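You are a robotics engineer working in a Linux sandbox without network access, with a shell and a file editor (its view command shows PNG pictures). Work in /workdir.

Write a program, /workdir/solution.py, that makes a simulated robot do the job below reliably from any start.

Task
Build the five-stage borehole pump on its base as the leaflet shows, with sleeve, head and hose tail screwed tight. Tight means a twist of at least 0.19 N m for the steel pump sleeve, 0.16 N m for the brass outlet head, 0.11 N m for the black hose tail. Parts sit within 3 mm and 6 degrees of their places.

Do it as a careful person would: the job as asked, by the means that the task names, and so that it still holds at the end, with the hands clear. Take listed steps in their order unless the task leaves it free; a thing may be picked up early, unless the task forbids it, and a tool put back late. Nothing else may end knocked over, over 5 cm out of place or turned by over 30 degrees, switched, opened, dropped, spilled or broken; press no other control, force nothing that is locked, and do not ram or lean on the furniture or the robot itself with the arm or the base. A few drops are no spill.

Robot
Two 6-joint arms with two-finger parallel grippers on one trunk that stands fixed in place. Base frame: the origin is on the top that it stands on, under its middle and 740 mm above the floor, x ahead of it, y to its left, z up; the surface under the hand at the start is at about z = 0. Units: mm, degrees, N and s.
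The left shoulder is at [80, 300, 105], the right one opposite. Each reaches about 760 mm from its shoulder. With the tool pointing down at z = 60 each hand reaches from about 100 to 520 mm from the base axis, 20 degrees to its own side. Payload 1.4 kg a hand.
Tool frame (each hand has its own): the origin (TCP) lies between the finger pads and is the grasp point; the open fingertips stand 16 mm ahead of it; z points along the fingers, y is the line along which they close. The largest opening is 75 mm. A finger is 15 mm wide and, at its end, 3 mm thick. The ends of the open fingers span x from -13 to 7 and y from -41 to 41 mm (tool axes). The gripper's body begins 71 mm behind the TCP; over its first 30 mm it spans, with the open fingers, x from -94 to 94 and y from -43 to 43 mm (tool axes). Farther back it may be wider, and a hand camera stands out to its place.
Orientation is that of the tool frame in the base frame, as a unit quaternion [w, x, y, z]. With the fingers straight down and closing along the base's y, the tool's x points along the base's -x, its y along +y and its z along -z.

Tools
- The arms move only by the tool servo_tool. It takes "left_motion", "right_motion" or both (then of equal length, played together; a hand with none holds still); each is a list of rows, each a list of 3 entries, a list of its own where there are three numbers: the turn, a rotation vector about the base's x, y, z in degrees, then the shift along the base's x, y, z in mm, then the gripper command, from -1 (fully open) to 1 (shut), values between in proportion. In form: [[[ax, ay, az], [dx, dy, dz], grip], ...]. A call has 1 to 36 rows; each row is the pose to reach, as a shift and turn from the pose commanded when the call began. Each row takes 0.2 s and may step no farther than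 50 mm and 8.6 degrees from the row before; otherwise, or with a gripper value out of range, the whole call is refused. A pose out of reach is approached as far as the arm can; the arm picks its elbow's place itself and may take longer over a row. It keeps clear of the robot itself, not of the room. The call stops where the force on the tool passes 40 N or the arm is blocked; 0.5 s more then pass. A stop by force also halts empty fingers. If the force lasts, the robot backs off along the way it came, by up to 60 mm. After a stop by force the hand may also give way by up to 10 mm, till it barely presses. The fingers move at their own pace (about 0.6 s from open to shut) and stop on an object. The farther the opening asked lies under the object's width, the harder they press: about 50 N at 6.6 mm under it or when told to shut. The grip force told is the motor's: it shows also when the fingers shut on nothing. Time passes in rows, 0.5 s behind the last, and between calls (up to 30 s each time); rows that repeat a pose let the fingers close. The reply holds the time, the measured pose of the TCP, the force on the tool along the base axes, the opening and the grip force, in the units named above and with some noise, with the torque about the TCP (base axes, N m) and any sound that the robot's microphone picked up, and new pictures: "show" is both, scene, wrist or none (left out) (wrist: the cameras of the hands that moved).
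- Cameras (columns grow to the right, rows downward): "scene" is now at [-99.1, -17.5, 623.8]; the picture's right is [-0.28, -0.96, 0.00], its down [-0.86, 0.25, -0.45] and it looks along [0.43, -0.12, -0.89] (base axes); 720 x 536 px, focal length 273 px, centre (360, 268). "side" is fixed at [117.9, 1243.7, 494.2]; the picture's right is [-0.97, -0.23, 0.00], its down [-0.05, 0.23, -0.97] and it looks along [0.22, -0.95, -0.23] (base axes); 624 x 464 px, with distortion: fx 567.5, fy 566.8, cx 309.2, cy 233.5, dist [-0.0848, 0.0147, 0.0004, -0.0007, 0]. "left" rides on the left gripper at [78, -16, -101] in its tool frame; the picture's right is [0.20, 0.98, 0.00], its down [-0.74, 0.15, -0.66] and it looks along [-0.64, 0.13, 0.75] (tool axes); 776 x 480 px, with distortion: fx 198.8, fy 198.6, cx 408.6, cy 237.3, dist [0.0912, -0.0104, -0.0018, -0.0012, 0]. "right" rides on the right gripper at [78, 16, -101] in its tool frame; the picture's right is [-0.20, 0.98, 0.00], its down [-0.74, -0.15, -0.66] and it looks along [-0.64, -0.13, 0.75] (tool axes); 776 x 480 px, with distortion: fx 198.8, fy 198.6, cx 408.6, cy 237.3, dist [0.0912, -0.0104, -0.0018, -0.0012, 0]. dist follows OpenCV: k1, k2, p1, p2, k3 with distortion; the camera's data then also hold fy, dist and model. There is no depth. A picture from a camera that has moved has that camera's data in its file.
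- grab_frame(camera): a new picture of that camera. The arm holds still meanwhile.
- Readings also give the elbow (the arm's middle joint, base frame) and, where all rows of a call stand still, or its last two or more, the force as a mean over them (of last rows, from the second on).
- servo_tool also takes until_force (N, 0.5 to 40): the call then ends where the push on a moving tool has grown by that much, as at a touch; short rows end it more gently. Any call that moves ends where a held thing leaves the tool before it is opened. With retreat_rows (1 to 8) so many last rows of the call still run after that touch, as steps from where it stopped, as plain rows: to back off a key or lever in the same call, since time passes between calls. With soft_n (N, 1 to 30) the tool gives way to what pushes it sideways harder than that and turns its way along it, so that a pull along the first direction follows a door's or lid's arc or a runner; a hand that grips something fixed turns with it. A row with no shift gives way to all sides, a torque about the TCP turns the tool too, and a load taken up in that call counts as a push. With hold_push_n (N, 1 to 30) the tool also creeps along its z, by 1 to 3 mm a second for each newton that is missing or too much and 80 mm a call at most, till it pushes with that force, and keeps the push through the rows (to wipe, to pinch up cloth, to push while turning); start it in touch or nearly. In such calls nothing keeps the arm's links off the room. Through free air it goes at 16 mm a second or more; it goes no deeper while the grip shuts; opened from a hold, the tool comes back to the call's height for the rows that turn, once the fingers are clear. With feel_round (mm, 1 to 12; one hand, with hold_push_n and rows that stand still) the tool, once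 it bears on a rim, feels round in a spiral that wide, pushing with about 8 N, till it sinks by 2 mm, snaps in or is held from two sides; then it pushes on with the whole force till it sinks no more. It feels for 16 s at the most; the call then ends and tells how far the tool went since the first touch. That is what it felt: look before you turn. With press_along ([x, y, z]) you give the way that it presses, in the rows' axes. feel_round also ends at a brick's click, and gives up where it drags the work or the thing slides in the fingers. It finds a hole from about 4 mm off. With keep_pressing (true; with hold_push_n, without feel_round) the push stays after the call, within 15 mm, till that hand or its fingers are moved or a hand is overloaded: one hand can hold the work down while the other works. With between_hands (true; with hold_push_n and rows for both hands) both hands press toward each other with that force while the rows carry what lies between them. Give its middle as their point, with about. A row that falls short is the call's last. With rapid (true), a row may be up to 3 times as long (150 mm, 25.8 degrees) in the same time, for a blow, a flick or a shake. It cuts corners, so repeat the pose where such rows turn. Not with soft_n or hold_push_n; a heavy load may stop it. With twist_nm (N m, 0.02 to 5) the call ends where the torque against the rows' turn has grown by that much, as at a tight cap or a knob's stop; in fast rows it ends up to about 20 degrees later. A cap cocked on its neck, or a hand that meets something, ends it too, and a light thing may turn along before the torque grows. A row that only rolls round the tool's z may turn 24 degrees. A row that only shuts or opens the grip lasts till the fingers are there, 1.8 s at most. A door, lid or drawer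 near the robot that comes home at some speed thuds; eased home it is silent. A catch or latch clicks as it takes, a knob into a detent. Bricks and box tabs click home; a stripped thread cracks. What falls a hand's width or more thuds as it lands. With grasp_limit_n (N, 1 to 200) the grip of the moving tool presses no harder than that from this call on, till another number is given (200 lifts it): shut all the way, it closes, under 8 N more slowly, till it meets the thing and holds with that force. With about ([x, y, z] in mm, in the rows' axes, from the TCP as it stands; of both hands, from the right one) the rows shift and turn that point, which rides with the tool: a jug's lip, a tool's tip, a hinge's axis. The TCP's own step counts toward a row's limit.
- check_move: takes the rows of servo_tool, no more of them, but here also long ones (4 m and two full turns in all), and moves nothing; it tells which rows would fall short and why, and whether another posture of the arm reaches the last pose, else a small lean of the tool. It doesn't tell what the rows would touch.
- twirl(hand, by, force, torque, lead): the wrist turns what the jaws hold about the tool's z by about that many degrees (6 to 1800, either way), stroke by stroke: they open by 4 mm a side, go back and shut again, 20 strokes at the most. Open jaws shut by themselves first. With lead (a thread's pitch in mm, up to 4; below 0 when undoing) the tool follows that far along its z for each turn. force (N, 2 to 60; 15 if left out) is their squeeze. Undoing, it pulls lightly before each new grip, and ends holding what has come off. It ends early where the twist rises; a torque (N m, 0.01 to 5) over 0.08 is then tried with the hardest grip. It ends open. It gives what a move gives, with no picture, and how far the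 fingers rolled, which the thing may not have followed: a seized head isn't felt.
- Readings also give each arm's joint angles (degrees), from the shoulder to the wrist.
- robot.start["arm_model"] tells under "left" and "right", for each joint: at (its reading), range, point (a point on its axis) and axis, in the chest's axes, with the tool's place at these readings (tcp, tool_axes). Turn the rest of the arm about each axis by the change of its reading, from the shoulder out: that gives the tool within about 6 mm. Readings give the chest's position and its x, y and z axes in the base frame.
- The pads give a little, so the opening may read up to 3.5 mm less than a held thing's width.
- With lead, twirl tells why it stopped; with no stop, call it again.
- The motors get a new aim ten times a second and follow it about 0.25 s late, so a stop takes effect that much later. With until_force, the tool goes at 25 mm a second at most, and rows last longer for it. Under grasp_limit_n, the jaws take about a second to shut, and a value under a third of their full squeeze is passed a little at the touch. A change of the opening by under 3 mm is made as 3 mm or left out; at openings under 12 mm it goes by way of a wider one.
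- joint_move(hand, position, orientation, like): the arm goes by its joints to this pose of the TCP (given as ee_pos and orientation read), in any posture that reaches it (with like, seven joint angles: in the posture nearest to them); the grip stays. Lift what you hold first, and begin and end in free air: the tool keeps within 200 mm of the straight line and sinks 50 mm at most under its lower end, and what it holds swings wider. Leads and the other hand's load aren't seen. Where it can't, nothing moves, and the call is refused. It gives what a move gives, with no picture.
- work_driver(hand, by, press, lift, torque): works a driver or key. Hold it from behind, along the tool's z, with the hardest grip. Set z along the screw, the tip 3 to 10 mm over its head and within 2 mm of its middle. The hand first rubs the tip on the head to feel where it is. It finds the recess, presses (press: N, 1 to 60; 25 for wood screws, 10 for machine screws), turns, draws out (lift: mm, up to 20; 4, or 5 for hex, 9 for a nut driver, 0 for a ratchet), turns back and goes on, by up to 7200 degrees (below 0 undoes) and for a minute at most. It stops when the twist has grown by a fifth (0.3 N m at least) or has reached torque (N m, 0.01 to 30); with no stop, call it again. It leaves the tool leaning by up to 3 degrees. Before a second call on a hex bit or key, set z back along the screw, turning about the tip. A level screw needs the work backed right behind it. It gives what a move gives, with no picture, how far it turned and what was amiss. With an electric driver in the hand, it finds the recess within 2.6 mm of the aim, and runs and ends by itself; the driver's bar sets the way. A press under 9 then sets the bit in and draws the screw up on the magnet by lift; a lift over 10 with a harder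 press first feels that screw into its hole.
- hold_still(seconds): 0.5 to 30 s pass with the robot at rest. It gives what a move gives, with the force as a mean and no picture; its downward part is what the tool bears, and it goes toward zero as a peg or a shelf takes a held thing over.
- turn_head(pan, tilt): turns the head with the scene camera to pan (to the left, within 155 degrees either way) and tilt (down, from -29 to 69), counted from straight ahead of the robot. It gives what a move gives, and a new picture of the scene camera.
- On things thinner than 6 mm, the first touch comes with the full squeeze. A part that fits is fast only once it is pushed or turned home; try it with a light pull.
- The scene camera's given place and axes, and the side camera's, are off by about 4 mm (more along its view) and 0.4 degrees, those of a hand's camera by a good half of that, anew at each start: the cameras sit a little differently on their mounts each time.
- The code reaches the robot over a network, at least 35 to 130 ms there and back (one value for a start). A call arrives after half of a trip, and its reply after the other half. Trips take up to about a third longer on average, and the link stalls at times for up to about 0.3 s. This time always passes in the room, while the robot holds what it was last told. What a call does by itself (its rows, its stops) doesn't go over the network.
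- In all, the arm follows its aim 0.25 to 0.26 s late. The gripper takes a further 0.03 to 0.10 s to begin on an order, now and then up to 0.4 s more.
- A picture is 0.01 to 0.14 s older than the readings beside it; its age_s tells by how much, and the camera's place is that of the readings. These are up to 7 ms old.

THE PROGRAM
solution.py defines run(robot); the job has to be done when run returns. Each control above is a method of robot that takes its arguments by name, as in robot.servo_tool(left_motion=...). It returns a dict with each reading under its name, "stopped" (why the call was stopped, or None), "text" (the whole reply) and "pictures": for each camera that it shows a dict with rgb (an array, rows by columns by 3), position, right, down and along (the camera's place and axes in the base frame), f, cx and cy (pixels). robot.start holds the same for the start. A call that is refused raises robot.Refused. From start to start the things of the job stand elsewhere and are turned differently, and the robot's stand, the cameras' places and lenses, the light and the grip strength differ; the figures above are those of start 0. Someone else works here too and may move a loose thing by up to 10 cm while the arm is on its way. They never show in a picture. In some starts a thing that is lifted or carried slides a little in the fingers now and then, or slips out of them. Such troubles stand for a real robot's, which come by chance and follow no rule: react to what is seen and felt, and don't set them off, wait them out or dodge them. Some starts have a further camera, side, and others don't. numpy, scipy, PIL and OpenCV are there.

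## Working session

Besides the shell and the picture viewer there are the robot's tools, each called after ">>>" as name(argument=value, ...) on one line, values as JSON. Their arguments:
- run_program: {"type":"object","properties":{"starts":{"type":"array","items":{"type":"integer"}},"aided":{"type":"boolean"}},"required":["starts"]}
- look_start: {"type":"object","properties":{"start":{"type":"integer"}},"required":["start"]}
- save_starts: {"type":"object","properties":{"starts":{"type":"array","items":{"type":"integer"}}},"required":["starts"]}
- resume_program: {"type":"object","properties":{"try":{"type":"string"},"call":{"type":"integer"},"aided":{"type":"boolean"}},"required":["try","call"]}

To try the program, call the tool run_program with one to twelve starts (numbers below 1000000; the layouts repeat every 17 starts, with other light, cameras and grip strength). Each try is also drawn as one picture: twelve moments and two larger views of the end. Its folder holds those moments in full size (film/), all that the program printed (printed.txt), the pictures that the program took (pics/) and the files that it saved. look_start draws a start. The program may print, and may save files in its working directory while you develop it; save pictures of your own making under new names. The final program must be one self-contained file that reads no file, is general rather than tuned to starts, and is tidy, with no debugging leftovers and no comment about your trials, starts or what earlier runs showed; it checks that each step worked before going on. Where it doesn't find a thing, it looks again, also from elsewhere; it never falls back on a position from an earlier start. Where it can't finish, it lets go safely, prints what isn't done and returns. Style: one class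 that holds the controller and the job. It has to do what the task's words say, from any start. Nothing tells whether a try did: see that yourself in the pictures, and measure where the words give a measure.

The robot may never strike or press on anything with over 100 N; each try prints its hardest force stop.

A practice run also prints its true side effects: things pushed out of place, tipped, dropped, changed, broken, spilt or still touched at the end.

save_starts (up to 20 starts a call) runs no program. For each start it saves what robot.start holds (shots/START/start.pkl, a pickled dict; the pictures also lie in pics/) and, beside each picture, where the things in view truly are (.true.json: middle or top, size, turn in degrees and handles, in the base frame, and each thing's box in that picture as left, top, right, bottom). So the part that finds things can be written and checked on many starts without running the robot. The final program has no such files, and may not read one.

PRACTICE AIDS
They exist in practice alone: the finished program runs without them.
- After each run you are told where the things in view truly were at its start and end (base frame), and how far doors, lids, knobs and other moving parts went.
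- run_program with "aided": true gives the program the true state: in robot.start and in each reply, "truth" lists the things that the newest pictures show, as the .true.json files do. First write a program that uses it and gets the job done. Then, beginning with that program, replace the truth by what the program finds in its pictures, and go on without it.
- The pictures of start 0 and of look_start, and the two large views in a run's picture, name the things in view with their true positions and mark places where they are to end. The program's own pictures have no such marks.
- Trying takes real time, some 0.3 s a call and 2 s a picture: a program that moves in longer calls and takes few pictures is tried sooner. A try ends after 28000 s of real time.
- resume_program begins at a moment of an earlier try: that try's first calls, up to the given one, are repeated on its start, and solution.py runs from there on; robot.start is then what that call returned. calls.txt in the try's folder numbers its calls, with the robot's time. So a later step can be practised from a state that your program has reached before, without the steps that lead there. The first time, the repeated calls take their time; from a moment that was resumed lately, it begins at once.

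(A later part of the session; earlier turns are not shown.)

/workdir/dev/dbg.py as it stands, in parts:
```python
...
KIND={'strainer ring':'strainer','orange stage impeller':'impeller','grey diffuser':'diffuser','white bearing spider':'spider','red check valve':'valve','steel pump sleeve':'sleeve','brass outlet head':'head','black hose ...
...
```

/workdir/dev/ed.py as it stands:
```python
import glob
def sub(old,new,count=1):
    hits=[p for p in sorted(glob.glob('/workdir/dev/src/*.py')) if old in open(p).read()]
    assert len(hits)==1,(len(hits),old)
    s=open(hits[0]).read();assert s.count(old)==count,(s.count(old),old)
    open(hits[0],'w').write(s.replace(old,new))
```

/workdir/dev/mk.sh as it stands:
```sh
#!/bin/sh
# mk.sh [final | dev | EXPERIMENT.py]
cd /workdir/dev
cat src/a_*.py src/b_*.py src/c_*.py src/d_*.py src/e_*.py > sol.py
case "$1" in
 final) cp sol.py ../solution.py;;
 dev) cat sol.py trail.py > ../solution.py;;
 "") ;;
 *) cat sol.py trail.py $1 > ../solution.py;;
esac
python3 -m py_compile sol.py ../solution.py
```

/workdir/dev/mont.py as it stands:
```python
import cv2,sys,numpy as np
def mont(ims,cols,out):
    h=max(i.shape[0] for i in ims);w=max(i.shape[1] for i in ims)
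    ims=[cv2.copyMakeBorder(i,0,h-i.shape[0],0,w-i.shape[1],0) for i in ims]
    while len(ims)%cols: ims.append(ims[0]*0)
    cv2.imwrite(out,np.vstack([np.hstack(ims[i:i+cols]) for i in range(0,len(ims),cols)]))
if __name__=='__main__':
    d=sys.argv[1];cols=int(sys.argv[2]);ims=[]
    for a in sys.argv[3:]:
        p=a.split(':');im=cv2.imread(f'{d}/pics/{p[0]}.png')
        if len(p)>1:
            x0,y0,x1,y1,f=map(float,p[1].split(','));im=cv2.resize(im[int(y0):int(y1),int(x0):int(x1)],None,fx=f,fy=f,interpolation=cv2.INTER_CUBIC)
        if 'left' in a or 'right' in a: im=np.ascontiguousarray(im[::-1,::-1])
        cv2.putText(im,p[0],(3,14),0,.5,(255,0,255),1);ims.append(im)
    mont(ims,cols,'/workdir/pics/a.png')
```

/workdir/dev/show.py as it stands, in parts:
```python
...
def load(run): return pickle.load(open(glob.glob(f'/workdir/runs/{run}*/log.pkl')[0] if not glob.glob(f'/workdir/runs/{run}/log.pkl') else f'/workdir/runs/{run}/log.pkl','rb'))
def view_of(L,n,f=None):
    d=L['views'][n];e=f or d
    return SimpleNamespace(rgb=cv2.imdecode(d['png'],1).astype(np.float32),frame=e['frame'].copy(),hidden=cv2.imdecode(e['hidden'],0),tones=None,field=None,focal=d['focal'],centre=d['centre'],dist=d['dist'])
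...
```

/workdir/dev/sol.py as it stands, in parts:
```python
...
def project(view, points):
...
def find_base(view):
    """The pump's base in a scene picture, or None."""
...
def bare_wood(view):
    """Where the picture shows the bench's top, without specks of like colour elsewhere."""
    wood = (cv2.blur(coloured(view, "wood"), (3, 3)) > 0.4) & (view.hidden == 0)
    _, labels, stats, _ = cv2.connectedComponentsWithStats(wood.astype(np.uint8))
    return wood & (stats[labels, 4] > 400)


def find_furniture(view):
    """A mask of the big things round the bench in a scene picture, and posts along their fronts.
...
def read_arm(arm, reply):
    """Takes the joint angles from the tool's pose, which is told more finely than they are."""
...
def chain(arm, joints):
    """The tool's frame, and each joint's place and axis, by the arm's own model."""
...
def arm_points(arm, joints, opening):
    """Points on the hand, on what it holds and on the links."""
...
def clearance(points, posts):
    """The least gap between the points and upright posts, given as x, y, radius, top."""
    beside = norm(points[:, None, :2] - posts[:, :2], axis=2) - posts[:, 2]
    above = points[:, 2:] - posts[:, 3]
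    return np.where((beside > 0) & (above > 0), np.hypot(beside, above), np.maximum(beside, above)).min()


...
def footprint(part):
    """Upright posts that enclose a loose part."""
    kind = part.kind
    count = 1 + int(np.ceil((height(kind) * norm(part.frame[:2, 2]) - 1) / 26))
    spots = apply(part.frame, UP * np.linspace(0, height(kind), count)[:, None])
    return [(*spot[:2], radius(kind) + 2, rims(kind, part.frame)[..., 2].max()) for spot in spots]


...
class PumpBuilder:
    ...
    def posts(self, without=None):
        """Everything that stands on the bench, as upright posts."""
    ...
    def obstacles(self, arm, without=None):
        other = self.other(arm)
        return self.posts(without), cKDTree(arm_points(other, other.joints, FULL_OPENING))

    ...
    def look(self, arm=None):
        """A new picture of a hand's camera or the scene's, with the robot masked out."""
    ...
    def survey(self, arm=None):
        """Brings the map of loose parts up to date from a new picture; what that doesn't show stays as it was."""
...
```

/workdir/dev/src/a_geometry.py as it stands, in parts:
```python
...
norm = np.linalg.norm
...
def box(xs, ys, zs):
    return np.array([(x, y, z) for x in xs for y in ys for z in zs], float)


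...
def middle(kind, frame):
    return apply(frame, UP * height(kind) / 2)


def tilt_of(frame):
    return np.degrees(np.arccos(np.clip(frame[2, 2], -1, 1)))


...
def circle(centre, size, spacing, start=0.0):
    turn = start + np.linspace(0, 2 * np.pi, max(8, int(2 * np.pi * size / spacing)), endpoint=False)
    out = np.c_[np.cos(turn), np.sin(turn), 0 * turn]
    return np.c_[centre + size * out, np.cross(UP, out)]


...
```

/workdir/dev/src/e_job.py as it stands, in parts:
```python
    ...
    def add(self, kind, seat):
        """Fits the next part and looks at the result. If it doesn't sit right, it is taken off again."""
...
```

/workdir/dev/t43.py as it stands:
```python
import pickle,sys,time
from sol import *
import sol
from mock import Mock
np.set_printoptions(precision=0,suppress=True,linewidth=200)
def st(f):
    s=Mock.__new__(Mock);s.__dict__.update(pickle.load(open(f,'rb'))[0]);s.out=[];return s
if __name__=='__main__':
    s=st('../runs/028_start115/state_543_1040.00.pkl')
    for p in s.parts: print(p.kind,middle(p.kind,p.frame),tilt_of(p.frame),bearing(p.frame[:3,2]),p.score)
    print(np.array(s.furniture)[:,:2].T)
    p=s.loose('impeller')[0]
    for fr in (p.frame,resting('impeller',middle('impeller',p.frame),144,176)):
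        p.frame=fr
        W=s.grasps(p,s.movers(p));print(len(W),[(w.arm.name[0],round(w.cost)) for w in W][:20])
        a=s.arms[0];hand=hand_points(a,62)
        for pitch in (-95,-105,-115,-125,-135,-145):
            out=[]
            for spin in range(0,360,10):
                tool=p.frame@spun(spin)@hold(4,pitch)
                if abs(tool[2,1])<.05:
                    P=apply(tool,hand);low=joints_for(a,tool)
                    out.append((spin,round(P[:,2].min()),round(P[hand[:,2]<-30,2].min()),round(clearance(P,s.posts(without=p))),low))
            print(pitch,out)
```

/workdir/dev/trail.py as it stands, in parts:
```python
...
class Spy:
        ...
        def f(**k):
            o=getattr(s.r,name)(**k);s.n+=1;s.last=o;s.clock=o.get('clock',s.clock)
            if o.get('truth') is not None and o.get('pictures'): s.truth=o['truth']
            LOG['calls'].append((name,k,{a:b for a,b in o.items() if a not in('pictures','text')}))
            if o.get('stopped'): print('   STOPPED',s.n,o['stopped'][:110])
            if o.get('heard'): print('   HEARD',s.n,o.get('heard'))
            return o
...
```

```bash
cd /workdir/dev; export OMP_NUM_THREADS=1; ./mk.sh; ls ../runs/029_start107/state_597*; cat > t53.py <<'E'
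from t43 import *
from show import load
import glob
s=st(glob.glob('../runs/029_start107/state_597*')[0]);L=load('029_start107')
a,b=s.arms
for n in (616,617):
    nm,k,o=L['calls'][n-1]
    read_arm(a,o);read_arm(b,o)
    print(n,o['stopped'],a.joints,b.joints,o['left_elbow'],o['right_elbow'],k['left_motion'][-1],o['clock'])
    P=arm_points(a,a.joints,60);posts,tree=s.obstacles(a)
    d=tree.query(P)[0];print('apart',d.min(),P[d.argmin()],'posts',clearance(P,posts))
    print(chain(a,a.joints+a.offsets)[1])
    for p in posts:
        c=clearance(P,p[None])
        if c<40: print(p,c)
print(np.array([np.r_[r[0],r[1]] for r in L['calls'][616][1]['left_motion']]))
print(a.limits)
print([ (t['name'],t['centre']) for t in L['views'][249]['truth']])
E
python3 t53.py | cut -c1-900; cat mock.py | head -60
```

```text
../runs/029_start107/state_597_1114.70.pkl
616 None [62.55 63.45 30.62  7.38 87.3   1.49] [-13.92 -45.61  99.29  55.84  90.59   0.02] [178.0, 73.0, 223.1] [-104.0, -260.0, 290.0] [[40.26340813891287, -120.35515589892574, -85.59239666857161], [-65.45783375434013, -410.88886001435907, 63.68222313525402], 1.0] 1187.9
apart 103.61111111965488 [ 320.73 -326.12  269.65] posts 88.88054440632271
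[[  60.1   300.     63.9 ]
 [  69.22  282.2   104.8 ]
 [ 176.45   72.95  224.84]
 [ 290.29 -149.04  261.96]
 [ 327.81 -222.26  278.53]
 [ 338.55 -241.93  230.52]]
617 stopped in row 3 (left hand): the arm was blocked; the commanded pose is now the measured one [62.32 64.87 30.38  6.94 87.71  1.07] [-14.24 -45.67  99.36  55.73  90.12  -0.11] [180.1, 70.9, 218.1] [-103.9, -259.0, 290.1] [[-3.2937856463070414, -1.9988574336321043, 1.5866216409969391], [7.8685771363523145, 7.89027938742845, 25.801906799547737], 1.0] 1189.5
apart 118.03280500491097 [ 325.2  -328.64  256.06] posts 81.74326268300966
[[  60.1   300.     63.9 ]
 [  69.29  282.24  104.8 ]
 [ 178.71   70.85  218.98]
 [ 293.8  -151.3   250.93]
 [ 331.71 -224.55  266.43]
 [ 342.46 -243.5   218.13]]
[[-2.79 -1.68  1.44  7.06  6.94 23.52]
 [-3.29 -2.    1.59  7.87  7.89 25.8 ]
 [-3.29 -2.    1.59  7.87  7.89 25.8 ]]
[[-148.  173.]
 [ -88.  118.]
 [   2.  175.]
 [ -88.   88.]
 [   2.  178.]
 [-118.  118.]]
[('strainer ring', [370.0, -20.0, 47.0]), ('orange stage impeller', [370.0, -20.0, 119.0]), ('grey diffuser', [371.0, -20.0, 138.0]), ('orange stage impeller', [370.0, -20.0, 157.0]), ('grey diffuser', [371.0, -20.0, 81.0]), ('orange stage impeller', [370.0, -20.0, 81.0]), ('grey diffuser', [371.0, -20.0, 157.0]), ('orange stage impeller', [370.0, -20.0, 138.0]), ('grey diffuser', [371.0, -20.0, 119.0]), ('orange stage impeller', [370.0, -20.0, 100.0]), ('grey diffuser', [371.0, -20.0, 100.0]), ('white bearing spider', [370.0, -20.0, 173.0]), ('red check valve', [483.0, -145.0, 13.0]), ('steel pump sleeve', [463.0, 19.0, 30.0]), ('brass outlet head', [453.0, 161.0, 19.0]), ('black hose tail', [168.0, -153.0, 23.0])]
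import pickle,json,sys,glob,time
from sol import *
from dbg import KIND
np.set_printoptions(precision=0,suppress=True,linewidth=200)
BY={4:-121,16:-121,6:-70,10:80,15:-221}
class Mock(PumpBuilder):
    def look(s,arm=None): return None
    def check_hold(s,*a): pass
    def search(s,kind): s.park();s.bare=s.bare0.copy()
    def hover(s,way): return True
    def drive(s,paths,*a,**k):
        for arm,p in paths: arm.joints=p[-1]
        return True
    def travel(s,arm,goal): arm.joints=goal;return True
    def glide(s,arm,*t,**k):
        r=super().glide(arm,*t,**k)
        if not r: s.out.append('GLIDE!'+sys._getframe(1).f_code.co_name)
        return r
    def set_jaws(s,arm,o,**k): arm.opening=o or s.w-1.5
    def pick(s,way):
        s.w=way.width;h=np.degrees(np.arctan2(-way.grip[2,0]*way.end[2,2],-way.grip[2,2]*way.end[2,2]))
        s.out.append(f'{way.part.kind[:3]}:{way.arm.name[0]}{h:.0f}/{way.cost:.0f}');return super().pick(way)
    def set_down(s,arm,*a):
        t=time.process_time();super().set_down(arm,*a);p=s.parts[-1]
        s.out.append(f'>{middle(p.kind,p.frame)[:2]}t{tilt_of(p.frame):.0f}({time.process_time()-t:.0f}s)')
def layout(n,seed=0):
    st=pickle.load(open(f'../shots/{n}/start.pkl','rb'));s=Mock(SimpleNamespace(start=st));s.out=[]
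    T={}
    for f in glob.glob(f'../shots/{n}/pics/*.true.json'):
        for t in json.load(open(f))['things']: T[tuple(t['centre'])]=t
    s.base=pose((372,BY.get(n,-20),0));rng=np.random.default_rng(seed+n)
    for t in T.values():
        k=KIND.get(t['name'])
        if k: s.parts.append(SimpleNamespace(kind=k,frame=resting(k,t['centre'],*((90,t['yaw']%180) if k=='sleeve' and t['centre'][2]<40 else ())),score=2))
    s.robot.grab_frame=lambda camera: st;s.robot.Refused=KeyError
    F=np.array(find_furniture(PumpBuilder.look(s))[1]);F=F[(F[:,0]<640)&(F[:,0]>540)&(abs(F[:,1])<400)];x0=np.percentile(F[:,0],30)
    s.furniture=[(x+b,y,25,t) for b,t in((0,50),(15,260)) for x,y in [(x0,s.base[1,3]+d) for d in range(-210,220,14)]+[(805,y) for y in range(-730,730,16)]]
    for a in s.arms: a.joints=PARKED.copy();a.offsets=rng.normal(size=6)*[.7,.7,.7,3,3,3]
    bare=(BENCH[...,0]<545)|(abs(BENCH[...,1]+50)>220)
    bare=(BENCH[...,0]<x0-30)|(abs(BENCH[...,1]-s.base[1,3]-20)>220)
    s.bare0=s.bare=10*cv2.distanceTransform(np.pad(bare,1).astype(np.uint8),cv2.DIST_L2,5)[1:-1,1:-1]
    return s
def put(s,kind,seat):
    a=s.fetch(kind,seat);a.held=None;a.opening=75;s.built.append((kind,seat))
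if __name__=='__main__':
  for n in map(int,sys.argv[2:]):
    s=layout(n,int(sys.argv[1]));t=time.time()
    try:
        for kind,seat in STEPS:
            if not s.loose(kind): s.out.append('-'+kind[:3]);s.built.append((kind,seat));continue
            if kind=='head':
                s.out.append('|FLIP');a=s.fetch(kind,seat);a.held=None
                part=SimpleNamespace(kind=kind,frame=s.base@pose(UP*178.5),score=3);s.take_off(part,seat);s.park()
                a,grip,sw=s.stroke_plan('sleeve',SHAFT_TOP+15-60.5);s.out.append(f'undo {a.name[0]}{sw}')
                a.joints=joints_for(a,s.over_base(a,75,sw)@grip);a.held=SimpleNamespace(kind='sleeve',width=58,frame=squared(inv(grip)));s.w=60
                s.unscrew=lambda k:a;s.turn_sleeve_over();s.built.append(STEPS[11]);put(s,*STEPS[12]);s.out.append('|')
            put(s,kind,seat)
            if kind in THREADS: a,g,sw=s.stroke_plan(kind);s.out.append(f'S{a.name[0]}{sw}')
    except RuntimeError as e: s.out.append('ERROR '+str(e))
    print(n,round(time.time()-t),*[o for o in s.out if not(o[:3] in('imp','dif','str','spi') and int(o.split('/')[1])<35)],flush=True)
```

```bash
cd /workdir/dev; export OMP_NUM_THREADS=1; cat > t54.py <<'E'
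from show import *
L=load(sys.argv[1]);v=view_of(L,int(sys.argv[2]));im=v.rgb[...,::-1].astype(np.uint8).copy()
big,_=find_furniture(v);im[cv2.Canny(big*255,50,100)>0]=(0,0,255)
cv2.imwrite('/workdir/pics/a.png',cv2.resize(im[40:400,100:620],None,fx=2.6,fy=2.6,interpolation=cv2.INTER_CUBIC))
E
python3 t54.py 029_start107 243
```

```text
(no output)
```

View /workdir/pics/a.png

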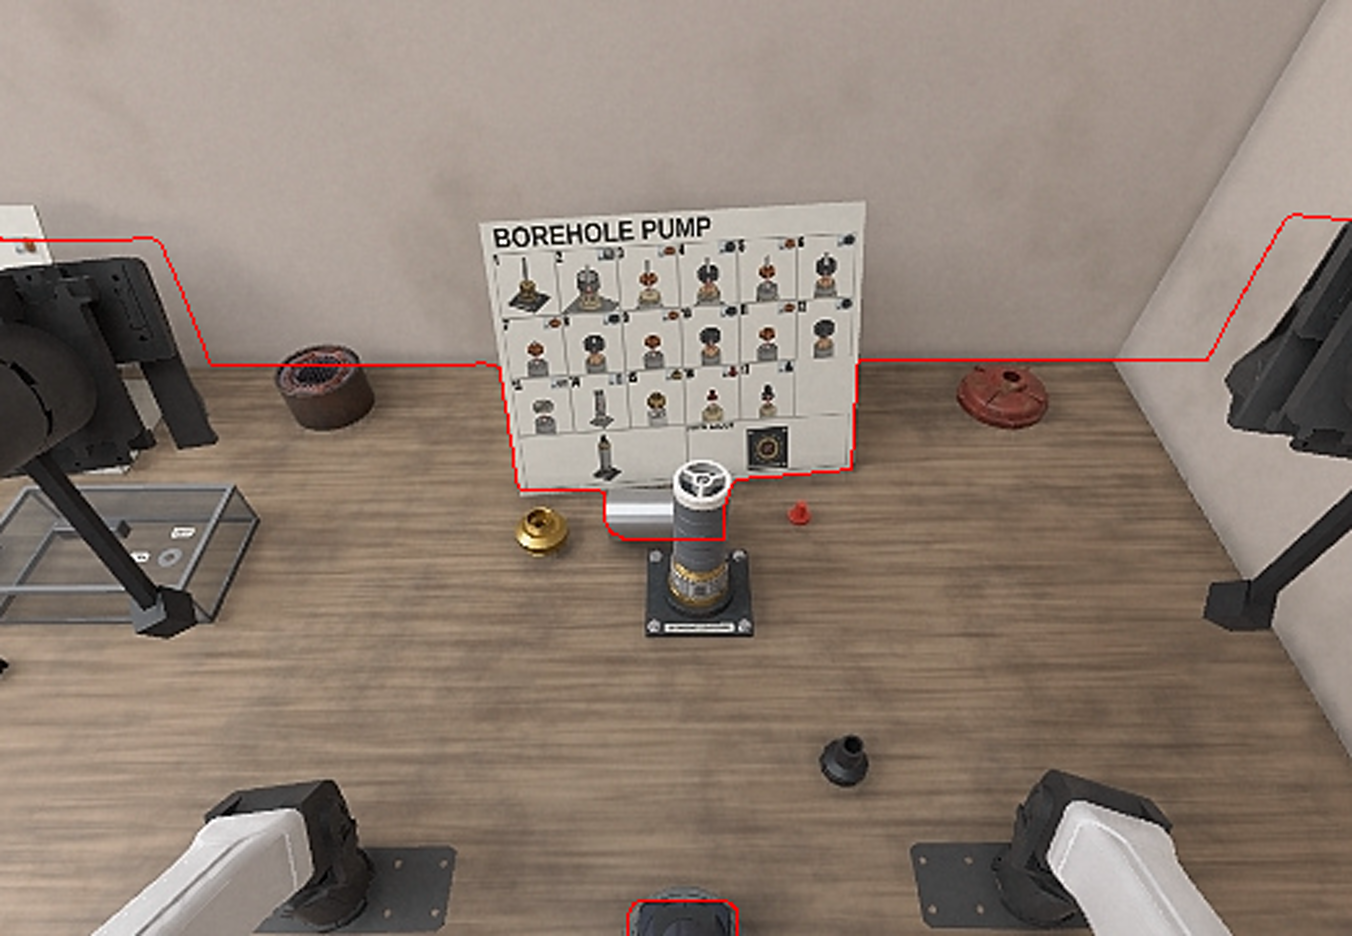

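```bash
cd /workdir/dev; export OMP_NUM_THREADS=1; python3 - <<'E'
from ed import sub
sub('''    size = int(0.135 * view.focal[0]) | 1
    other = ~bare_wood(view) & (view.hidden == 0)
    big = cv2.morphologyEx(other.astype(np.uint8), cv2.MORPH_OPEN, np.ones((size, size), np.uint8))
''','''    size = int(0.135 * view.focal[0]) | 1
    other = ~bare_wood(view) & (view.hidden == 0)
    big = cv2.morphologyEx(other.astype(np.uint8), cv2.MORPH_OPEN, np.ones((size, 2 * size + 1), np.uint8))
''')
E
./mk.sh; cat > t54.py <<'E'
from show import *
ims=[]
for run in sys.argv[1:]:
    L=load(run);n=[i for i,v in enumerate(L['views']) if v['cam']=='scene'][0];v=view_of(L,n);im=v.rgb[...,::-1].astype(np.uint8).copy()
    big,_=find_furniture(v);im[cv2.Canny(big*255,50,100)>0]=(0,0,255)
    for p in project(v,box([200,400,600],[-600,-400,400,600],[0])): cv2.circle(im,tuple(map(int,p)),2,(0,255,0),-1)
    cv2.putText(im,run,(30,120),0,.5,(0,255,255),1)
    ims.append(im[100:400,20:700])
mont(ims,2,'/workdir/pics/a.png')
E
python3 t54.py 029_start{107,8,112,115,117,118,200,201,202,203}
```

```text
(no output)
```

View /workdir/pics/a.png

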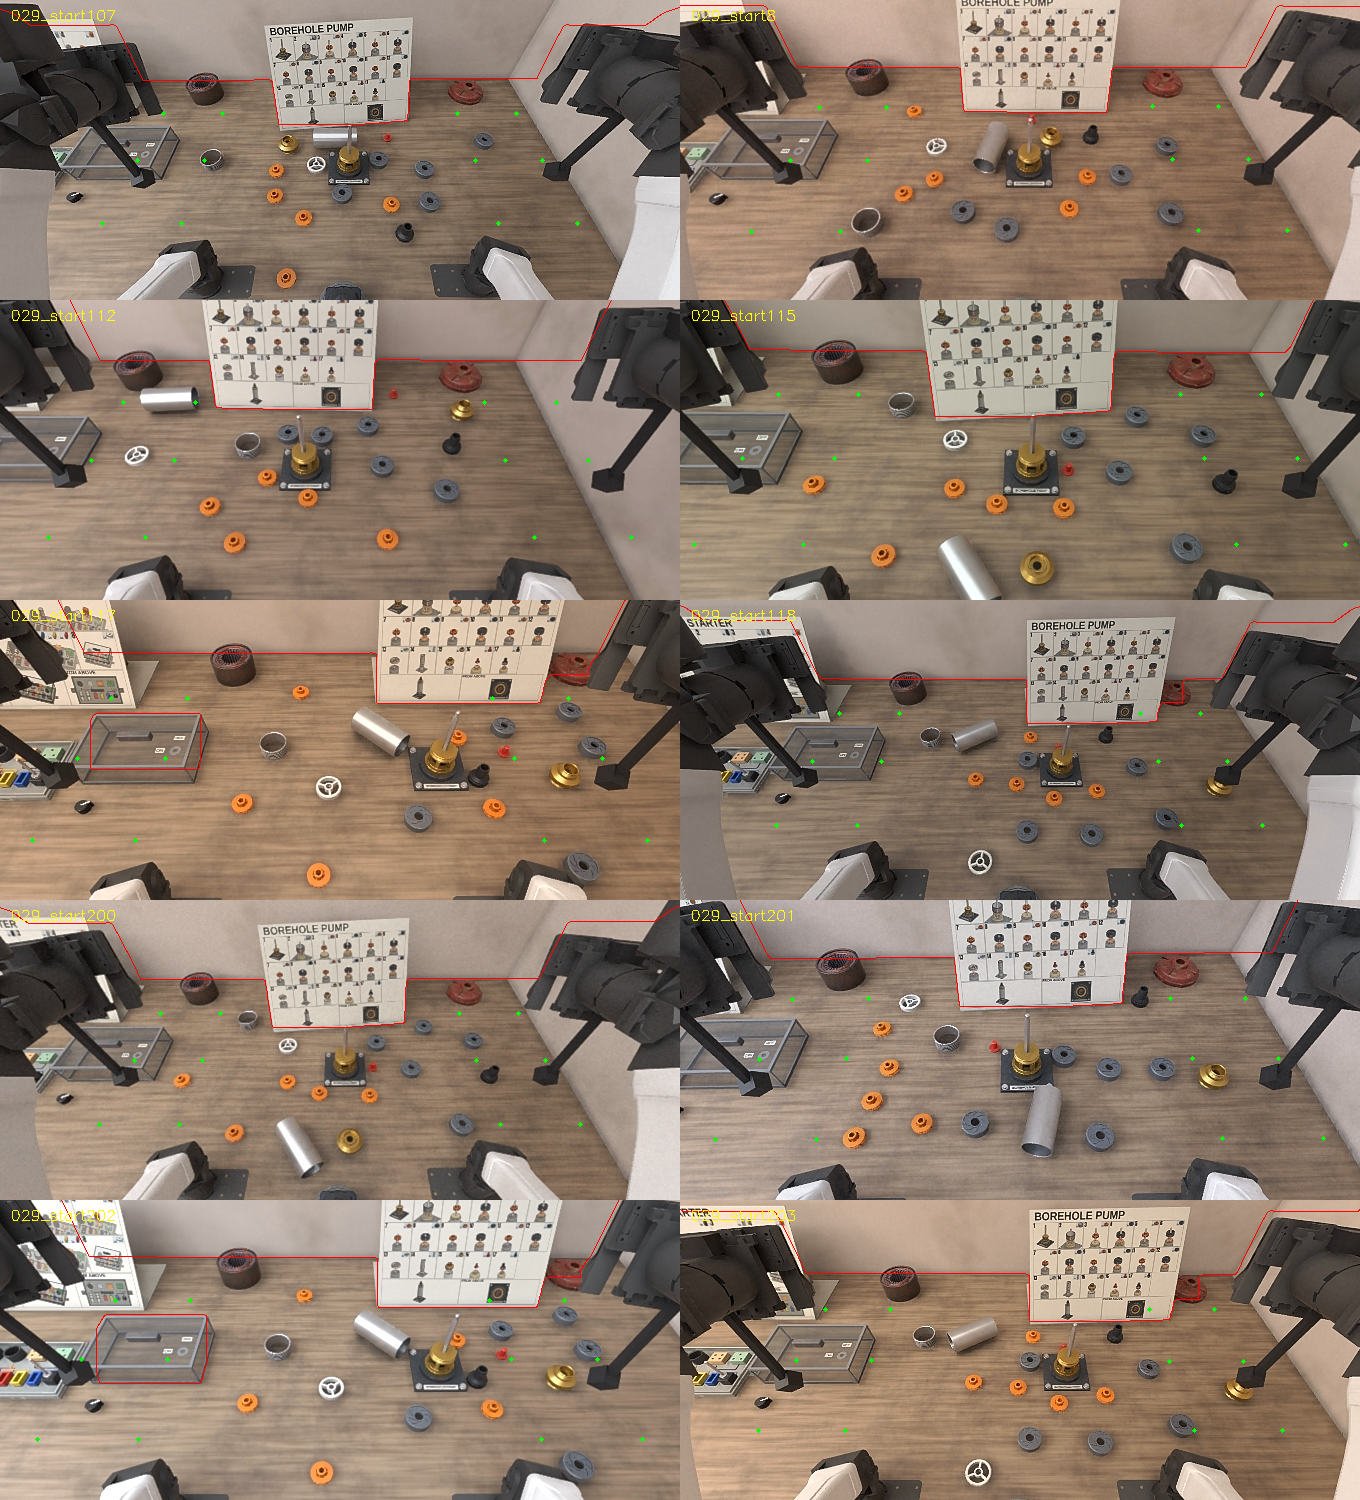

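```bash
cd /workdir/dev; export OMP_NUM_THREADS=1; python3 - <<'E'
from ed import sub
sub('''        if arm is None:
            big, self.furniture = find_furniture(view)
            region *= 1 - big
''','''        if arm is None:
            region *= 1 - self.backdrop
''')
sub('''        self.furniture = []
''','''        self.backdrop, self.furniture = None, []  # the fixed things round the bench, in the scene picture and as posts
''')
sub('''                self.base = find_base(self.look())
''','''                view = self.look()
                self.base, (self.backdrop, self.furniture) = find_base(view), find_furniture(view)
''')
sub('''            gap = min((clearance(spot[None], np.array(footprint(other))) for other in self.parts), default=np.inf)
''','''            gap = clearance(spot[None], self.posts())
''')
E
./mk.sh; cat > t55.py <<'E'
from t43 import *
from show import load,view_of
from dbg import KIND
import glob
np.set_printoptions(precision=2)
for run in sys.argv[1:]:
    L=load(run);s=st(sorted(glob.glob(f'../runs/{run}/state_*'),key=lambda f:int(f.split('_')[-2]))[1]);done=set()
    n0=[i for i,v in enumerate(L['views']) if v['cam']=='scene'][0];s.backdrop,s.furniture=find_furniture(view_of(L,n0))
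    for n,d in enumerate(L['views']):
        if d['cam']!='scene' or d['base'] is None: continue
        for t in d['truth']:
            k=KIND.get(t['name'])
            key=(k,tuple(t['centre']))
            if not k or k=='sleeve' or t['tilt']<20 or t['centre'][2]>40 or key in done: continue
            done.add(key);s.built=d['built'];s.parts=[];s.dropped={k};s.look=lambda arm:view_of(L,n)
            got=[];orig=sol.spot_parts
            def spy(v,kind,*a):
                r=orig(v,kind,*a) if kind==k else [];got.extend(r);return r
            sol.spot_parts=spy;PumpBuilder.survey(s);sol.spot_parts=orig
            T=[u for u in d['truth'] if KIND.get(u['name'])]
            out=[]
            for p in sorted(got,key=lambda p:-p.score)[:8]:
                u=min(T,key=lambda u:norm(np.array(u['centre'][:2])-middle(k,p.frame)[:2]));e=norm(np.array(u['centre'][:2])-middle(k,p.frame)[:2])
                tag='**' if u is t and e<20 else '=' if e<20 and KIND[u['name']]==k else KIND[u['name']][:3] if e<45 else 'x'
                out.append(f"{tag}{p.score:.2f}t{tilt_of(p.frame):.0f}")
            print(run[-3:],n,k,t['centre'],t['tilt'],*out,flush=True)
E
python3 t55.py 029_start200 029_start201 029_start115 > /tmp/o1 2>&1 & python3 t55.py 029_start202 029_start203 > /tmp/o2 2>&1; wait; cat /tmp/o1 /tmp/o2 | cut -c1-170
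```

```text
200 18 diffuser [475.0, 296.0, 10.0] 180 =1.67t180 =1.66t180 =1.65t180 =1.64t180 =1.59t180 =1.53t180 **1.41t180 x0.54t90
200 25 diffuser [416.0, 265.0, 27.0] 90 =1.69t180 =1.68t180 =1.65t0 =1.58t180 =1.57t180 =1.52t180 **1.23t90 x0.54t90
200 32 diffuser [440.0, 374.0, 10.0] 180 =1.69t180 =1.69t180 =1.67t180 =1.62t180 =1.61t180 =1.52t180 **1.32t180 x0.53t90
200 35 diffuser [429.0, 274.0, 27.0] 90 =1.67t180 =1.67t180 =1.66t180 =1.64t180 =1.60t180 =1.50t180 **1.23t90 x0.58t90
200 53 head [451.0, -248.0, 24.0] 126 **1.95t126 **1.89t126
200 57 head [183.0, -44.0, 30.0] 90 **1.52t126 **1.48t126
200 73 tail [296.0, 423.0, 18.0] 105 **0.75t108 dif0.71t108 dif0.55t180 x0.51t108 x0.06t90
201 18 tail [534.0, -133.0, 18.0] 105 **1.14t108 dif0.84t180 dif0.76t180 dif0.60t180 dif0.58t180 str0.58t90 x0.56t108 x0.56t108
201 22 tail [449.0, -244.0, 18.0] 105 **0.90t90 dif0.82t180 dif0.75t180 dif0.62t180 x0.59t90 x0.58t108 dif0.58t180 x0.56t90
201 43 strainer [521.0, 115.0, 30.0] 90 x1.52t90 **1.49t90 x1.38t90 x1.25t90 x1.17t90 x1.17t90 spi1.01t0 x0.97t90
201 85 strainer [432.0, 216.0, 15.0] 180 **1.55t0 x1.50t90 x1.38t90 x1.15t90 x1.10t90 x1.08t90 spi1.03t0 x1.01t90
201 85 diffuser [474.0, -234.0, 10.0] 180 =1.69t180 =1.68t180 =1.65t180 =1.63t180 =1.55t0 =1.52t180 **1.43t180 x0.86t90
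201 85 head [551.0, 183.0, 24.0] 126 **1.22t126
202 30 spider [493.0, 116.0, 6.0] 180 spi1.68t90 x1.18t0 x1.18t90 x1.16t90 x1.14t90 x1.12t0 x1.09t90 x1.09t90
202 38 spider [293.0, -20.0, 6.0] 180 **1.71t0 **1.67t0 x1.21t0 x1.16t90 x1.16t90 x1.14t90 x1.14t0 x1.11t90
202 49 diffuser [448.0, 126.0, 10.0] 180 =1.69t180 =1.66t180 =1.47t180 **1.43t180 =1.08t0 =1.05t90 x0.63t90 tai0.52t180
202 57 diffuser [391.0, 124.0, 27.0] 90 =1.68t0 =1.64t180 =1.53t180 **1.36t90 =1.08t0 =1.05t90 x0.62t90 tai0.49t180
202 69 head [271.0, 97.0, 24.0] 126 **1.55t126
202 82 tail [323.0, 303.0, 18.0] 105 **1.26t108 **1.19t108 x0.90t108 x0.85t108 x0.82t108 x0.66t108 str0.63t90 dif0.62t90
202 87 tail [390.0, 3.0, 18.0] 105 **1.29t90 x0.90t108 x0.86t108 x0.82t108 x0.68t108 dif0.67t90 str0.58t90 dif0.55t180
203 18 impeller [358.0, -553.0, 21.0] 90 =1.83t180 =1.78t144 =1.74t180 =1.62t180 **0.57t180
203 32 impeller [428.0, -620.0, 9.0] 180 =1.83t180 =1.81t144 =1.74t180 =1.65t180 **1.51t180
203 36 impeller [390.0, -455.0, 9.0] 180 **1.82t180 =1.82t180 =1.81t144 =1.70t180 =1.58t180
203 39 impeller [470.0, -395.0, 9.0] 180 =1.84t180 =1.80t144 =1.75t180 =1.62t180 **1.54t180
203 43 impeller [391.0, -451.0, 9.0] 180 =1.81t180 =1.77t144 **1.71t180 =1.70t180 =1.62t180
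203 47 impeller [224.0, 83.0, 9.0] 180 =1.82t180 =1.81t144 **1.79t144 =1.70t180 =1.60t180
203 59 diffuser [372.0, 137.0, 10.0] 180 =1.68t180 =1.65t0 =1.57t180 =1.53t180 =1.50t180 **1.24t180 x0.02t90
203 68 diffuser [364.0, 217.0, 10.0] 180 =1.67t180 =1.63t0 =1.60t180 =1.57t180 =1.55t180 **1.31t180 x0.02t90
203 70 head [320.0, 388.0, 24.0] 126 **1.17t126
203 83 tail [315.0, 521.0, 18.0] 105 dif0.78t180 dif0.68t180 dif0.61t180 dif0.53t180 dif0.50t180
203 127 valve [423.0, -274.0, 10.0] 110 **1.19t108
203 139 strainer [773.0, 366.0, 30.0] 90 x1.33t90 x1.24t90 x1.17t90 x1.06t90 x1.02t90 x1.00t90 spi0.97t0 dif0.96t0
203 171 spider [601.0, 163.0, 6.0] 180 spi1.54t90 **1.39t0 x1.37t90 x1.35t90 x1.28t90 x1.28t90 sle1.23t90 x0.93t90
```

```bash
cd /workdir/dev; for r in 029_start115 029_start201 029_start203 028_start115; do echo == $r; grep -B3 -A6 "slipped" ../runs/$r/out.txt | cut -c1-150; done 2>/dev/null | head -120
```

```text
== 029_start115
[228 498s v81 f115] ===== 6 diffuser  
[231 507s v82 f115]  pick r h42 c21 diffuser [ 456. -407.   10.] t0 b0 s1.55
   STOPPED 240 stopped in row 4 (right hand): the held thing left the tool; the commanded pose is now the measured one
[240 528s v84 f117] TROUBLE a part slipped out of the fingers
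[243 535s v84 f117] ===== 6 diffuser  
[244 535s v85 f117]  pick r h5 c57 diffuser [ 189. -298.   10.] t0 b0 s1.67
[246 558s v86 f121]   LOCATE diffuser [ 181. -303.    7.] t1 b42 s0.78 TRUE [195.0, -304.0, 10.0] y-157.0 t0
[257 580s v87 f122]  SET DOWN diffuser [ 410. -200.   10.] t0 b0 s2.00
[259 584s v88 f122]  pick r h-136 c146 diffuser [ 408. -199.   10.] t180 b0 s1.64
[261 613s v89 f126]   LOCATE diffuser [ 409. -203.    8.] t1 b48 s0.73 TRUE [419.0, -200.0, 10.0] y-102.0 t0
== 029_start201
[289 974s v79 f106]  pick r h42 c35 diffuser [ 400. -100.   10.] t0 b0 s1.46
[291 1005s v80 f110]   LOCATE diffuser [398. -99.   8.] t1 b-99 s0.49 None
   STOPPED 301 stopped in row 21 (right hand): the held thing left the tool; the commanded pose is now the measured one
[301 1023s v82 f112] TROUBLE a part slipped out of the fingers
[304 1031s v82 f112] ===== head
[305 1031s v83 f112]  pick r h44 c19 head [ 340. -422.   19.] t0 b0 s1.65
   STOPPED 313 stopped in row 36 (right hand): the arm was blocked; the commanded pose is now the measured one
[314 1072s v84 f113]  DROP at [380. 330.   0.] 98.65752449893
[318 1082s v85 f113]  lies TRUE [551.0, 183.0, 24.0] y45.0 t126 ['head [541. 188.  24.] t126 b135 s1.22']
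[319 1082s v86 f113]  pick l h-76 c109 head [541. 188.  24.] t126 b135 s1.22
== 029_start203
[218 877s v64 f84]  pick r h-136 c149 diffuser [ 373. -446.   10.] t180 b0 s1.53
[220 894s v65 f88]   LOCATE diffuser [ 373. -454.    9.] t179 b172 s0.52 None
   STOPPED 231 stopped in row 6 (right hand): the held thing left the tool; the commanded pose is now the measured one
[231 926s v67 f90] TROUBLE a part slipped out of the fingers
[234 937s v67 f90] ===== head
[235 937s v68 f90]  pick r h44 c18 head [ 299. -543.   19.] t0 b0 s1.72
[245 975s v69 f91]  DROP at [240. 450.   0.] 102.7661465999158
[250 990s v70 f91]  lies TRUE [320.0, 388.0, 24.0] y3.0 t126 ['head [313. 390.  24.] t126 b-150 s1.18']
[251 990s v71 f91]  pick l h-76 c86 head [313. 390.  24.] t126 b-150 s1.18
[253 1009s v72 f97]   LOCATE head [308. 393.  21.] t125 b-142 s0.56 TRUE [320.0, 388.0, 24.0] y3.0 t126
== 028_start115
[83 158s v33 f38]  pick l h40 c19 impeller [331. 420.   9.] t0 b0 s1.54
   STOPPED 94 stopped in row 10 (left hand): the held thing left the tool; the commanded pose is now the measured one
   HEARD 94 thud
[94 182s v36 f41] TROUBLE a part slipped out of the fingers
[97 189s v36 f41] ===== 1 impeller  
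[98 189s v37 f41]  pick l h40 c19 impeller [321. 133.   9.] t0 b0 s1.66
[100 200s v38 f45]   LOCATE impeller [319. 136.   8.] t1 b147 s0.77
[102 202s v39 f46]   LOCATE impeller [320. 138.   9.] t1 b152 s0.76
[124 229s v49 f64]   enter True calls 10 rim 177.3 l [  1.2  -0.8 166.1] tilt [-0.3  0.1] F [2.  0.3 1.5] o 16.0
[139 253s v51 f68]   inspect [ 0.1 -0.3  1.4 -0.9 -0.5] 3.0 TRUE impe [370.0, -20.0] [72.0, 91.0] y-89.0 t0
--
[851 1662s v248 f308]  SET DOWN spider [400. 170.   6.] t0 b0 s2.00
[853 1665s v249 f308]  pick l h15 c44 spider [403. 166.   6.] t0 b0 s1.65
   STOPPED 860 stopped in row 1 (left hand): the held thing left the tool; the commanded pose is now the measured one
[860 1680s v250 f309] TROUBLE a part slipped out of the fingers
[863 1688s v250 f309] ===== 9 impeller  
[864 1688s v251 f309]  pick l h5 c44 spider [400. 167.   6.] t0 b0 s1.67
[866 1696s v252 f313]   LOCATE spider [397. 170.   5.] t1 b-34 s0.84
[877 1716s v253 f314]  SET DOWN spider [420. 360.   6.] t0 b0 s2.00
[879 1720s v254 f314]  pick l h5 c44 spider [422. 352.   6.] t0 b0 s1.64
[881 1727s v255 f318]   LOCATE spider [419. 359.   4.] t2 b-27 s0.85
--
[1125 2214s v307 f397]  pick l h5 c44 spider [400. 167.   6.] t0 b0 s1.66
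[1127 2222s v308 f401]   LOCATE spider [398. 172.   5.] t1 b-18 s0.87
   STOPPED 1133 stopped in row 9 (left hand): the held thing left the tool; the commanded pose is now the measured one
[1133 2234s v308 f401] TROUBLE a part slipped out of the fingers
[1136 2241s v308 f401] ===== 9 impeller  
[1137 2241s v309 f401]  pick l h15 c45 spider [425. 263.   6.] t0 b0 s1.62
[1139 2249s v310 f405]   LOCATE spider [423. 267.   4.] t1 b-37 s0.86
[1150 2269s v311 f406]  SET DOWN spider [410. 400.   6.] t0 b0 s2.00
[1152 2272s v312 f406]  pick l h15 c45 spider [414. 391.   6.] t0 b0 s1.65
[1154 2279s v313 f410]   LOCATE spider [411. 399.   3.] t2 b-31 s0.87
[1156 2282s v314 f411]   LOCATE spider [411. 401.   3.] t2 b-29 s0.87
   STOPPED 1162 stopped in row 10 (left hand): the held thing left the tool; the commanded pose is now the measured one
[1162 2294s v314 f411] TROUBLE a part slipped out of the fingers
[1165 2301s v314 f411] ===== 9 impeller  
[1166 2301s v315 f411]  pick l h35 c44 spider [405. 183.   6.] t0 b0 s1.64
[1168 2309s v316 f415]   LOCATE spider [403. 186.   3.] t1 b-38 s0.86
[1170 2312s v317 f416]   LOCATE spider [404. 188.   4.] t1 b-38 s0.84
[1181 2330s v318 f417]  SET DOWN spider [420. 360.   6.] t0 b0 s2.00
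[1183 2334s v319 f417]  pick l h5 c45 spider [425. 352.   6.] t0 b0 s1.62
--
[1443 2871s v375 f508]   LOCATE spider [420. 361.   4.] t2 b-16 s0.88
[1445 2874s v376 f509]   LOCATE spider [420. 363.   3.] t1 b-28 s0.87
   STOPPED 1451 stopped in row 11 (left hand): the held thing left the tool; the commanded pose is now the measured one
[1451 2886s v376 f509] TROUBLE a part slipped out of the fingers
[1454 2894s v376 f509] ===== 9 impeller  
[1455 2894s v377 f509]  pick l h25 c45 spider [403. 163.   6.] t0 b0 s1.66
[1457 2902s v378 f513]   LOCATE spider [401. 167.   4.] t1 b-29 s0.86
[1468 2922s v379 f514]  SET DOWN spider [420. 360.   6.] t0 b0 s2.00
[1470 2925s v380 f514]  pick l h5 c45 spider [425. 352.   6.] t0 b0 s1.59
[1472 2932s v381 f518]   LOCATE spider [420. 358.   3.] t2 b-34 s0.86
[1474 2935s v382 f519]   LOCATE spider [419. 360.   3.] t2 b-29 s0.86
   STOPPED 1483 stopped in row 6 (left hand): the held thing left the tool; the commanded pose is now the measured one
[1483 2950s v383 f520] TROUBLE a part slipped out of the fingers
Not done: fit the impeller, fit the diffuser, fit the spider, fit the sleeve, fit the head, fit the valve, fit the tail (a part slipped out of the fin
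sim 2958 real 3346 cpu 729
```

```bash
cd /workdir/dev; sed -n 2,48p ../runs/029_start200/out.txt | cut -c1-150; grep -A28 "===== diffuser" ../runs/029_start202/out.txt | cut -c1-150
```

```text
[32 82s v15 f14] ===== diffuser
[33 82s v16 f14]  pick r h42 c29 diffuser [ 460. -109.   10.] t0 b0 s1.49
[41 116s v17 f15]  DROP at [420. 360.   0.] 84.87664418938346
[44 125s v18 f15]  lies TRUE [475.0, 296.0, 10.0] y42.0 t180 ['diffuser [468. 300.  10.] t180 b0 s1.39']
[45 125s v19 f15]  pick l h-136 c146 diffuser [468. 300.  10.] t180 b0 s1.42
[47 149s v20 f19]   LOCATE diffuser [470. 303.   6.] t179 b150 s0.68 TRUE [475.0, 296.0, 10.0] y42.0 t180
[55 172s v21 f20] GLIDE FAILED set_down
   STOPPED 56 stopped in row 12 (left hand): the arm was blocked (hand on something outside); the commanded pose is now the 
[56 175s v21 f20] GLIDE FAILED set_down
[58 178s v21 f20]  SET DOWN diffuser [440. 410.  27.] t90 b-69 s2.00
[61 185s v22 f20]  pick l h-136 c147 diffuser [472. 341.  10.] t180 b0 s1.33
[63 204s v23 f24]   LOCATE diffuser [474. 343.   6.] t179 b160 s0.63 None
[74 229s v24 f25]  SET DOWN diffuser [410. 270.  27.] t90 b-77 s2.00
[76 234s v25 f25]  pick l h-46 c70 diffuser [411. 272.  27.] t90 b105 s1.26
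[78 246s v26 f31]   LOCATE diffuser [411. 271.  23.] t89 b-78 s0.76 TRUE [416.0, 265.0, 27.0] y-167.0 t90
[78 246s v26 f31] PICK FAILED 74.5 
[80 253s v27 f31]  pick l h-64 c89 diffuser [411. 271.  27.] t89 b-78 s3.00
[82 266s v28 f37]   LOCATE None TRUE [416.0, 265.0, 27.0] y-167.0 t90
[82 266s v28 f37] PICK FAILED 74.5 
[84 273s v29 f37]  pick l h46 c70 diffuser [411. 272.  27.] t90 b105 s1.25
[86 286s v30 f43]   LOCATE diffuser [409. 273.  25.] t92 b103 s0.61 TRUE [416.0, 265.0, 27.0] y-167.0 t90
[97 310s v31 f44]  SET DOWN diffuser [430. 380.  10.] t0 b0 s2.00
[99 314s v32 f44]  pick l h-136 c146 diffuser [433. 379.  10.] t180 b0 s1.34
[101 328s v33 f48]   LOCATE diffuser [435. 381.   6.] t178 b146 s0.66 TRUE [440.0, 374.0, 10.0] y163.0 t180
[112 354s v34 f49]  SET DOWN diffuser [420. 280.  27.] t90 b-88 s2.00
[114 360s v35 f49]  pick l h-40 c68 diffuser [426. 280.  27.] t90 b90 s1.26
[116 372s v36 f55]   LOCATE diffuser [421. 279.  23.] t89 b-88 s0.75 TRUE [429.0, 274.0, 27.0] y-178.0 t90
[116 372s v36 f55] PICK FAILED 74.5 
[118 381s v37 f55]  pick l h-64 c87 diffuser [421. 279.  27.] t89 b-88 s3.00
[120 393s v38 f61]   LOCATE None TRUE [429.0, 274.0, 27.0] y-178.0 t90
[120 393s v38 f61] PICK FAILED 74.5 
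[124 407s v40 f61]  HAND SURVEY left 15
[127 420s v41 f61]  HAND SURVEY right 15
[130 434s v42 f61]  HAND SURVEY left 15
[133 448s v43 f61]  HAND SURVEY left 16
[134 460s v43 f61]  pick l h46 c68 diffuser [430. 282.  27.] t90 b90 s1.25
[136 468s v44 f67]   LOCATE diffuser [421. 281.  24.] t90 b-88 s0.68 TRUE [429.0, 274.0, 27.0] y-178.0 t90
[136 468s v44 f67] PICK FAILED 74.5 
[140 482s v46 f67]  HAND SURVEY left 15
[143 494s v47 f67]  HAND SURVEY right 15
[146 507s v48 f67]  HAND SURVEY left 15
[149 522s v49 f67]  HAND SURVEY left 16
[150 534s v49 f67]  pick l h-52 c77 diffuser [429. 283.  27.] t90 b90 s1.29
[152 542s v50 f73]   LOCATE diffuser [422. 280.  23.] t89 b-88 s0.75 TRUE [429.0, 274.0, 27.0] y-178.0 t90
[152 542s v50 f73] PICK FAILED 74.5 
[152 542s v50 f73] TROUBLE it can't be picked up
[155 552s v50 f73] ===== head
[148 470s v46 f51] ===== diffuser
[150 475s v47 f51]  pick r h42 c21 diffuser [ 485. -392.   10.] t0 b0 s1.58
[159 513s v48 f52]  DROP at [400. 170.   0.] 100.54615991238042
[162 520s v49 f52]  lies TRUE [448.0, 126.0, 10.0] y-130.0 t180 ['diffuser [446. 126.  10.] t180 b0 s1.46']
[163 520s v50 f52]  pick r h-136 c152 diffuser [443. 126.  10.] t180 b0 s1.44
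[165 557s v51 f56]   LOCATE diffuser [447. 129.  17.] t179 b-164 s0.63 TRUE [448.0, 126.0, 10.0] y-130.0 t180
[178 612s v53 f58]  SET DOWN diffuser [ 490. -450.   10.] t180 b-79 s2.00
[180 616s v54 f58]  pick r h-136 c148 diffuser [ 491. -450.   10.] t180 b0 s1.55
[182 638s v55 f62]   LOCATE diffuser [ 493. -452.   12.] t180 b-145 s0.66 None
[193 669s v56 f63]  SET DOWN diffuser [380. 120.  27.] t90 b125 s2.00
[195 674s v57 f63]  pick r h46 c77 diffuser [390. 123.  27.] t90 b-60 s1.37
[197 694s v58 f69]   LOCATE diffuser [387. 128.  32.] t89 b126 s0.77 TRUE [391.0, 124.0, 27.0] y35.0 t90
[197 694s v58 f69] PICK FAILED 74.9 
[199 702s v59 f69]  pick l h-46 c63 diffuser [387. 128.  27.] t89 b126 s3.00
[201 722s v60 f75]   LOCATE diffuser [387. 125.  22.] t89 b126 s0.64 TRUE [391.0, 124.0, 27.0] y35.0 t90
[212 752s v61 f76]  SET DOWN diffuser [170. 190.  10.] t0 b0 s2.00
[214 757s v62 f76]  pick r h42 c27 diffuser [177. 186.  10.] t0 b0 s1.64
[216 776s v63 f80]   LOCATE diffuser [175. 189.  19.] t1 b-23 s0.69 TRUE [177.0, 186.0, 10.0] y128.0 t0
[222 786s v64 f81]  GOT TRUE [175.0, 185.0, 47.0] y128.0 t1 [174.5 186.9  49.2] 0.9549084268757525
[228 809s v65 f82]  SET DOWN diffuser [ 490. -450.   10.] t0 b0 s2.00
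[228 809s v65 f82] ===== head
[230 813s v66 f82]  pick r h44 c17 head [ 341. -482.   19.] t0 b0 s1.67
[241 849s v68 f84]  DROP at [400. 170.   0.] 97.94480289447847
[244 856s v69 f84]  lies TRUE [271.0, 97.0, 24.0] y164.0 t126 ['head [272.  98.  24.] t126 b60 s1.54']
[245 856s v70 f84]  pick l h-76 c101 head [270.  98.  24.] t126 b75 s1.55
[247 889s v71 f90]   LOCATE head [264.  97.  20.] t125 b80 s0.54 TRUE [271.0, 97.0, 24.0] y164.0 t126
[258 931s v72 f91]  SET DOWN head [460.  80.  19.] t0 b0 s2.00
[261 940s v73 f91]  pick l h-130 c141 head [447. 101.  19.] t180 b0 s1.68
[263 970s v74 f96]   LOCATE head [454. 104.  14.] t2 b-36 s0.52 TRUE [457.0, 102.0, 19.0] y16.0 t0
```

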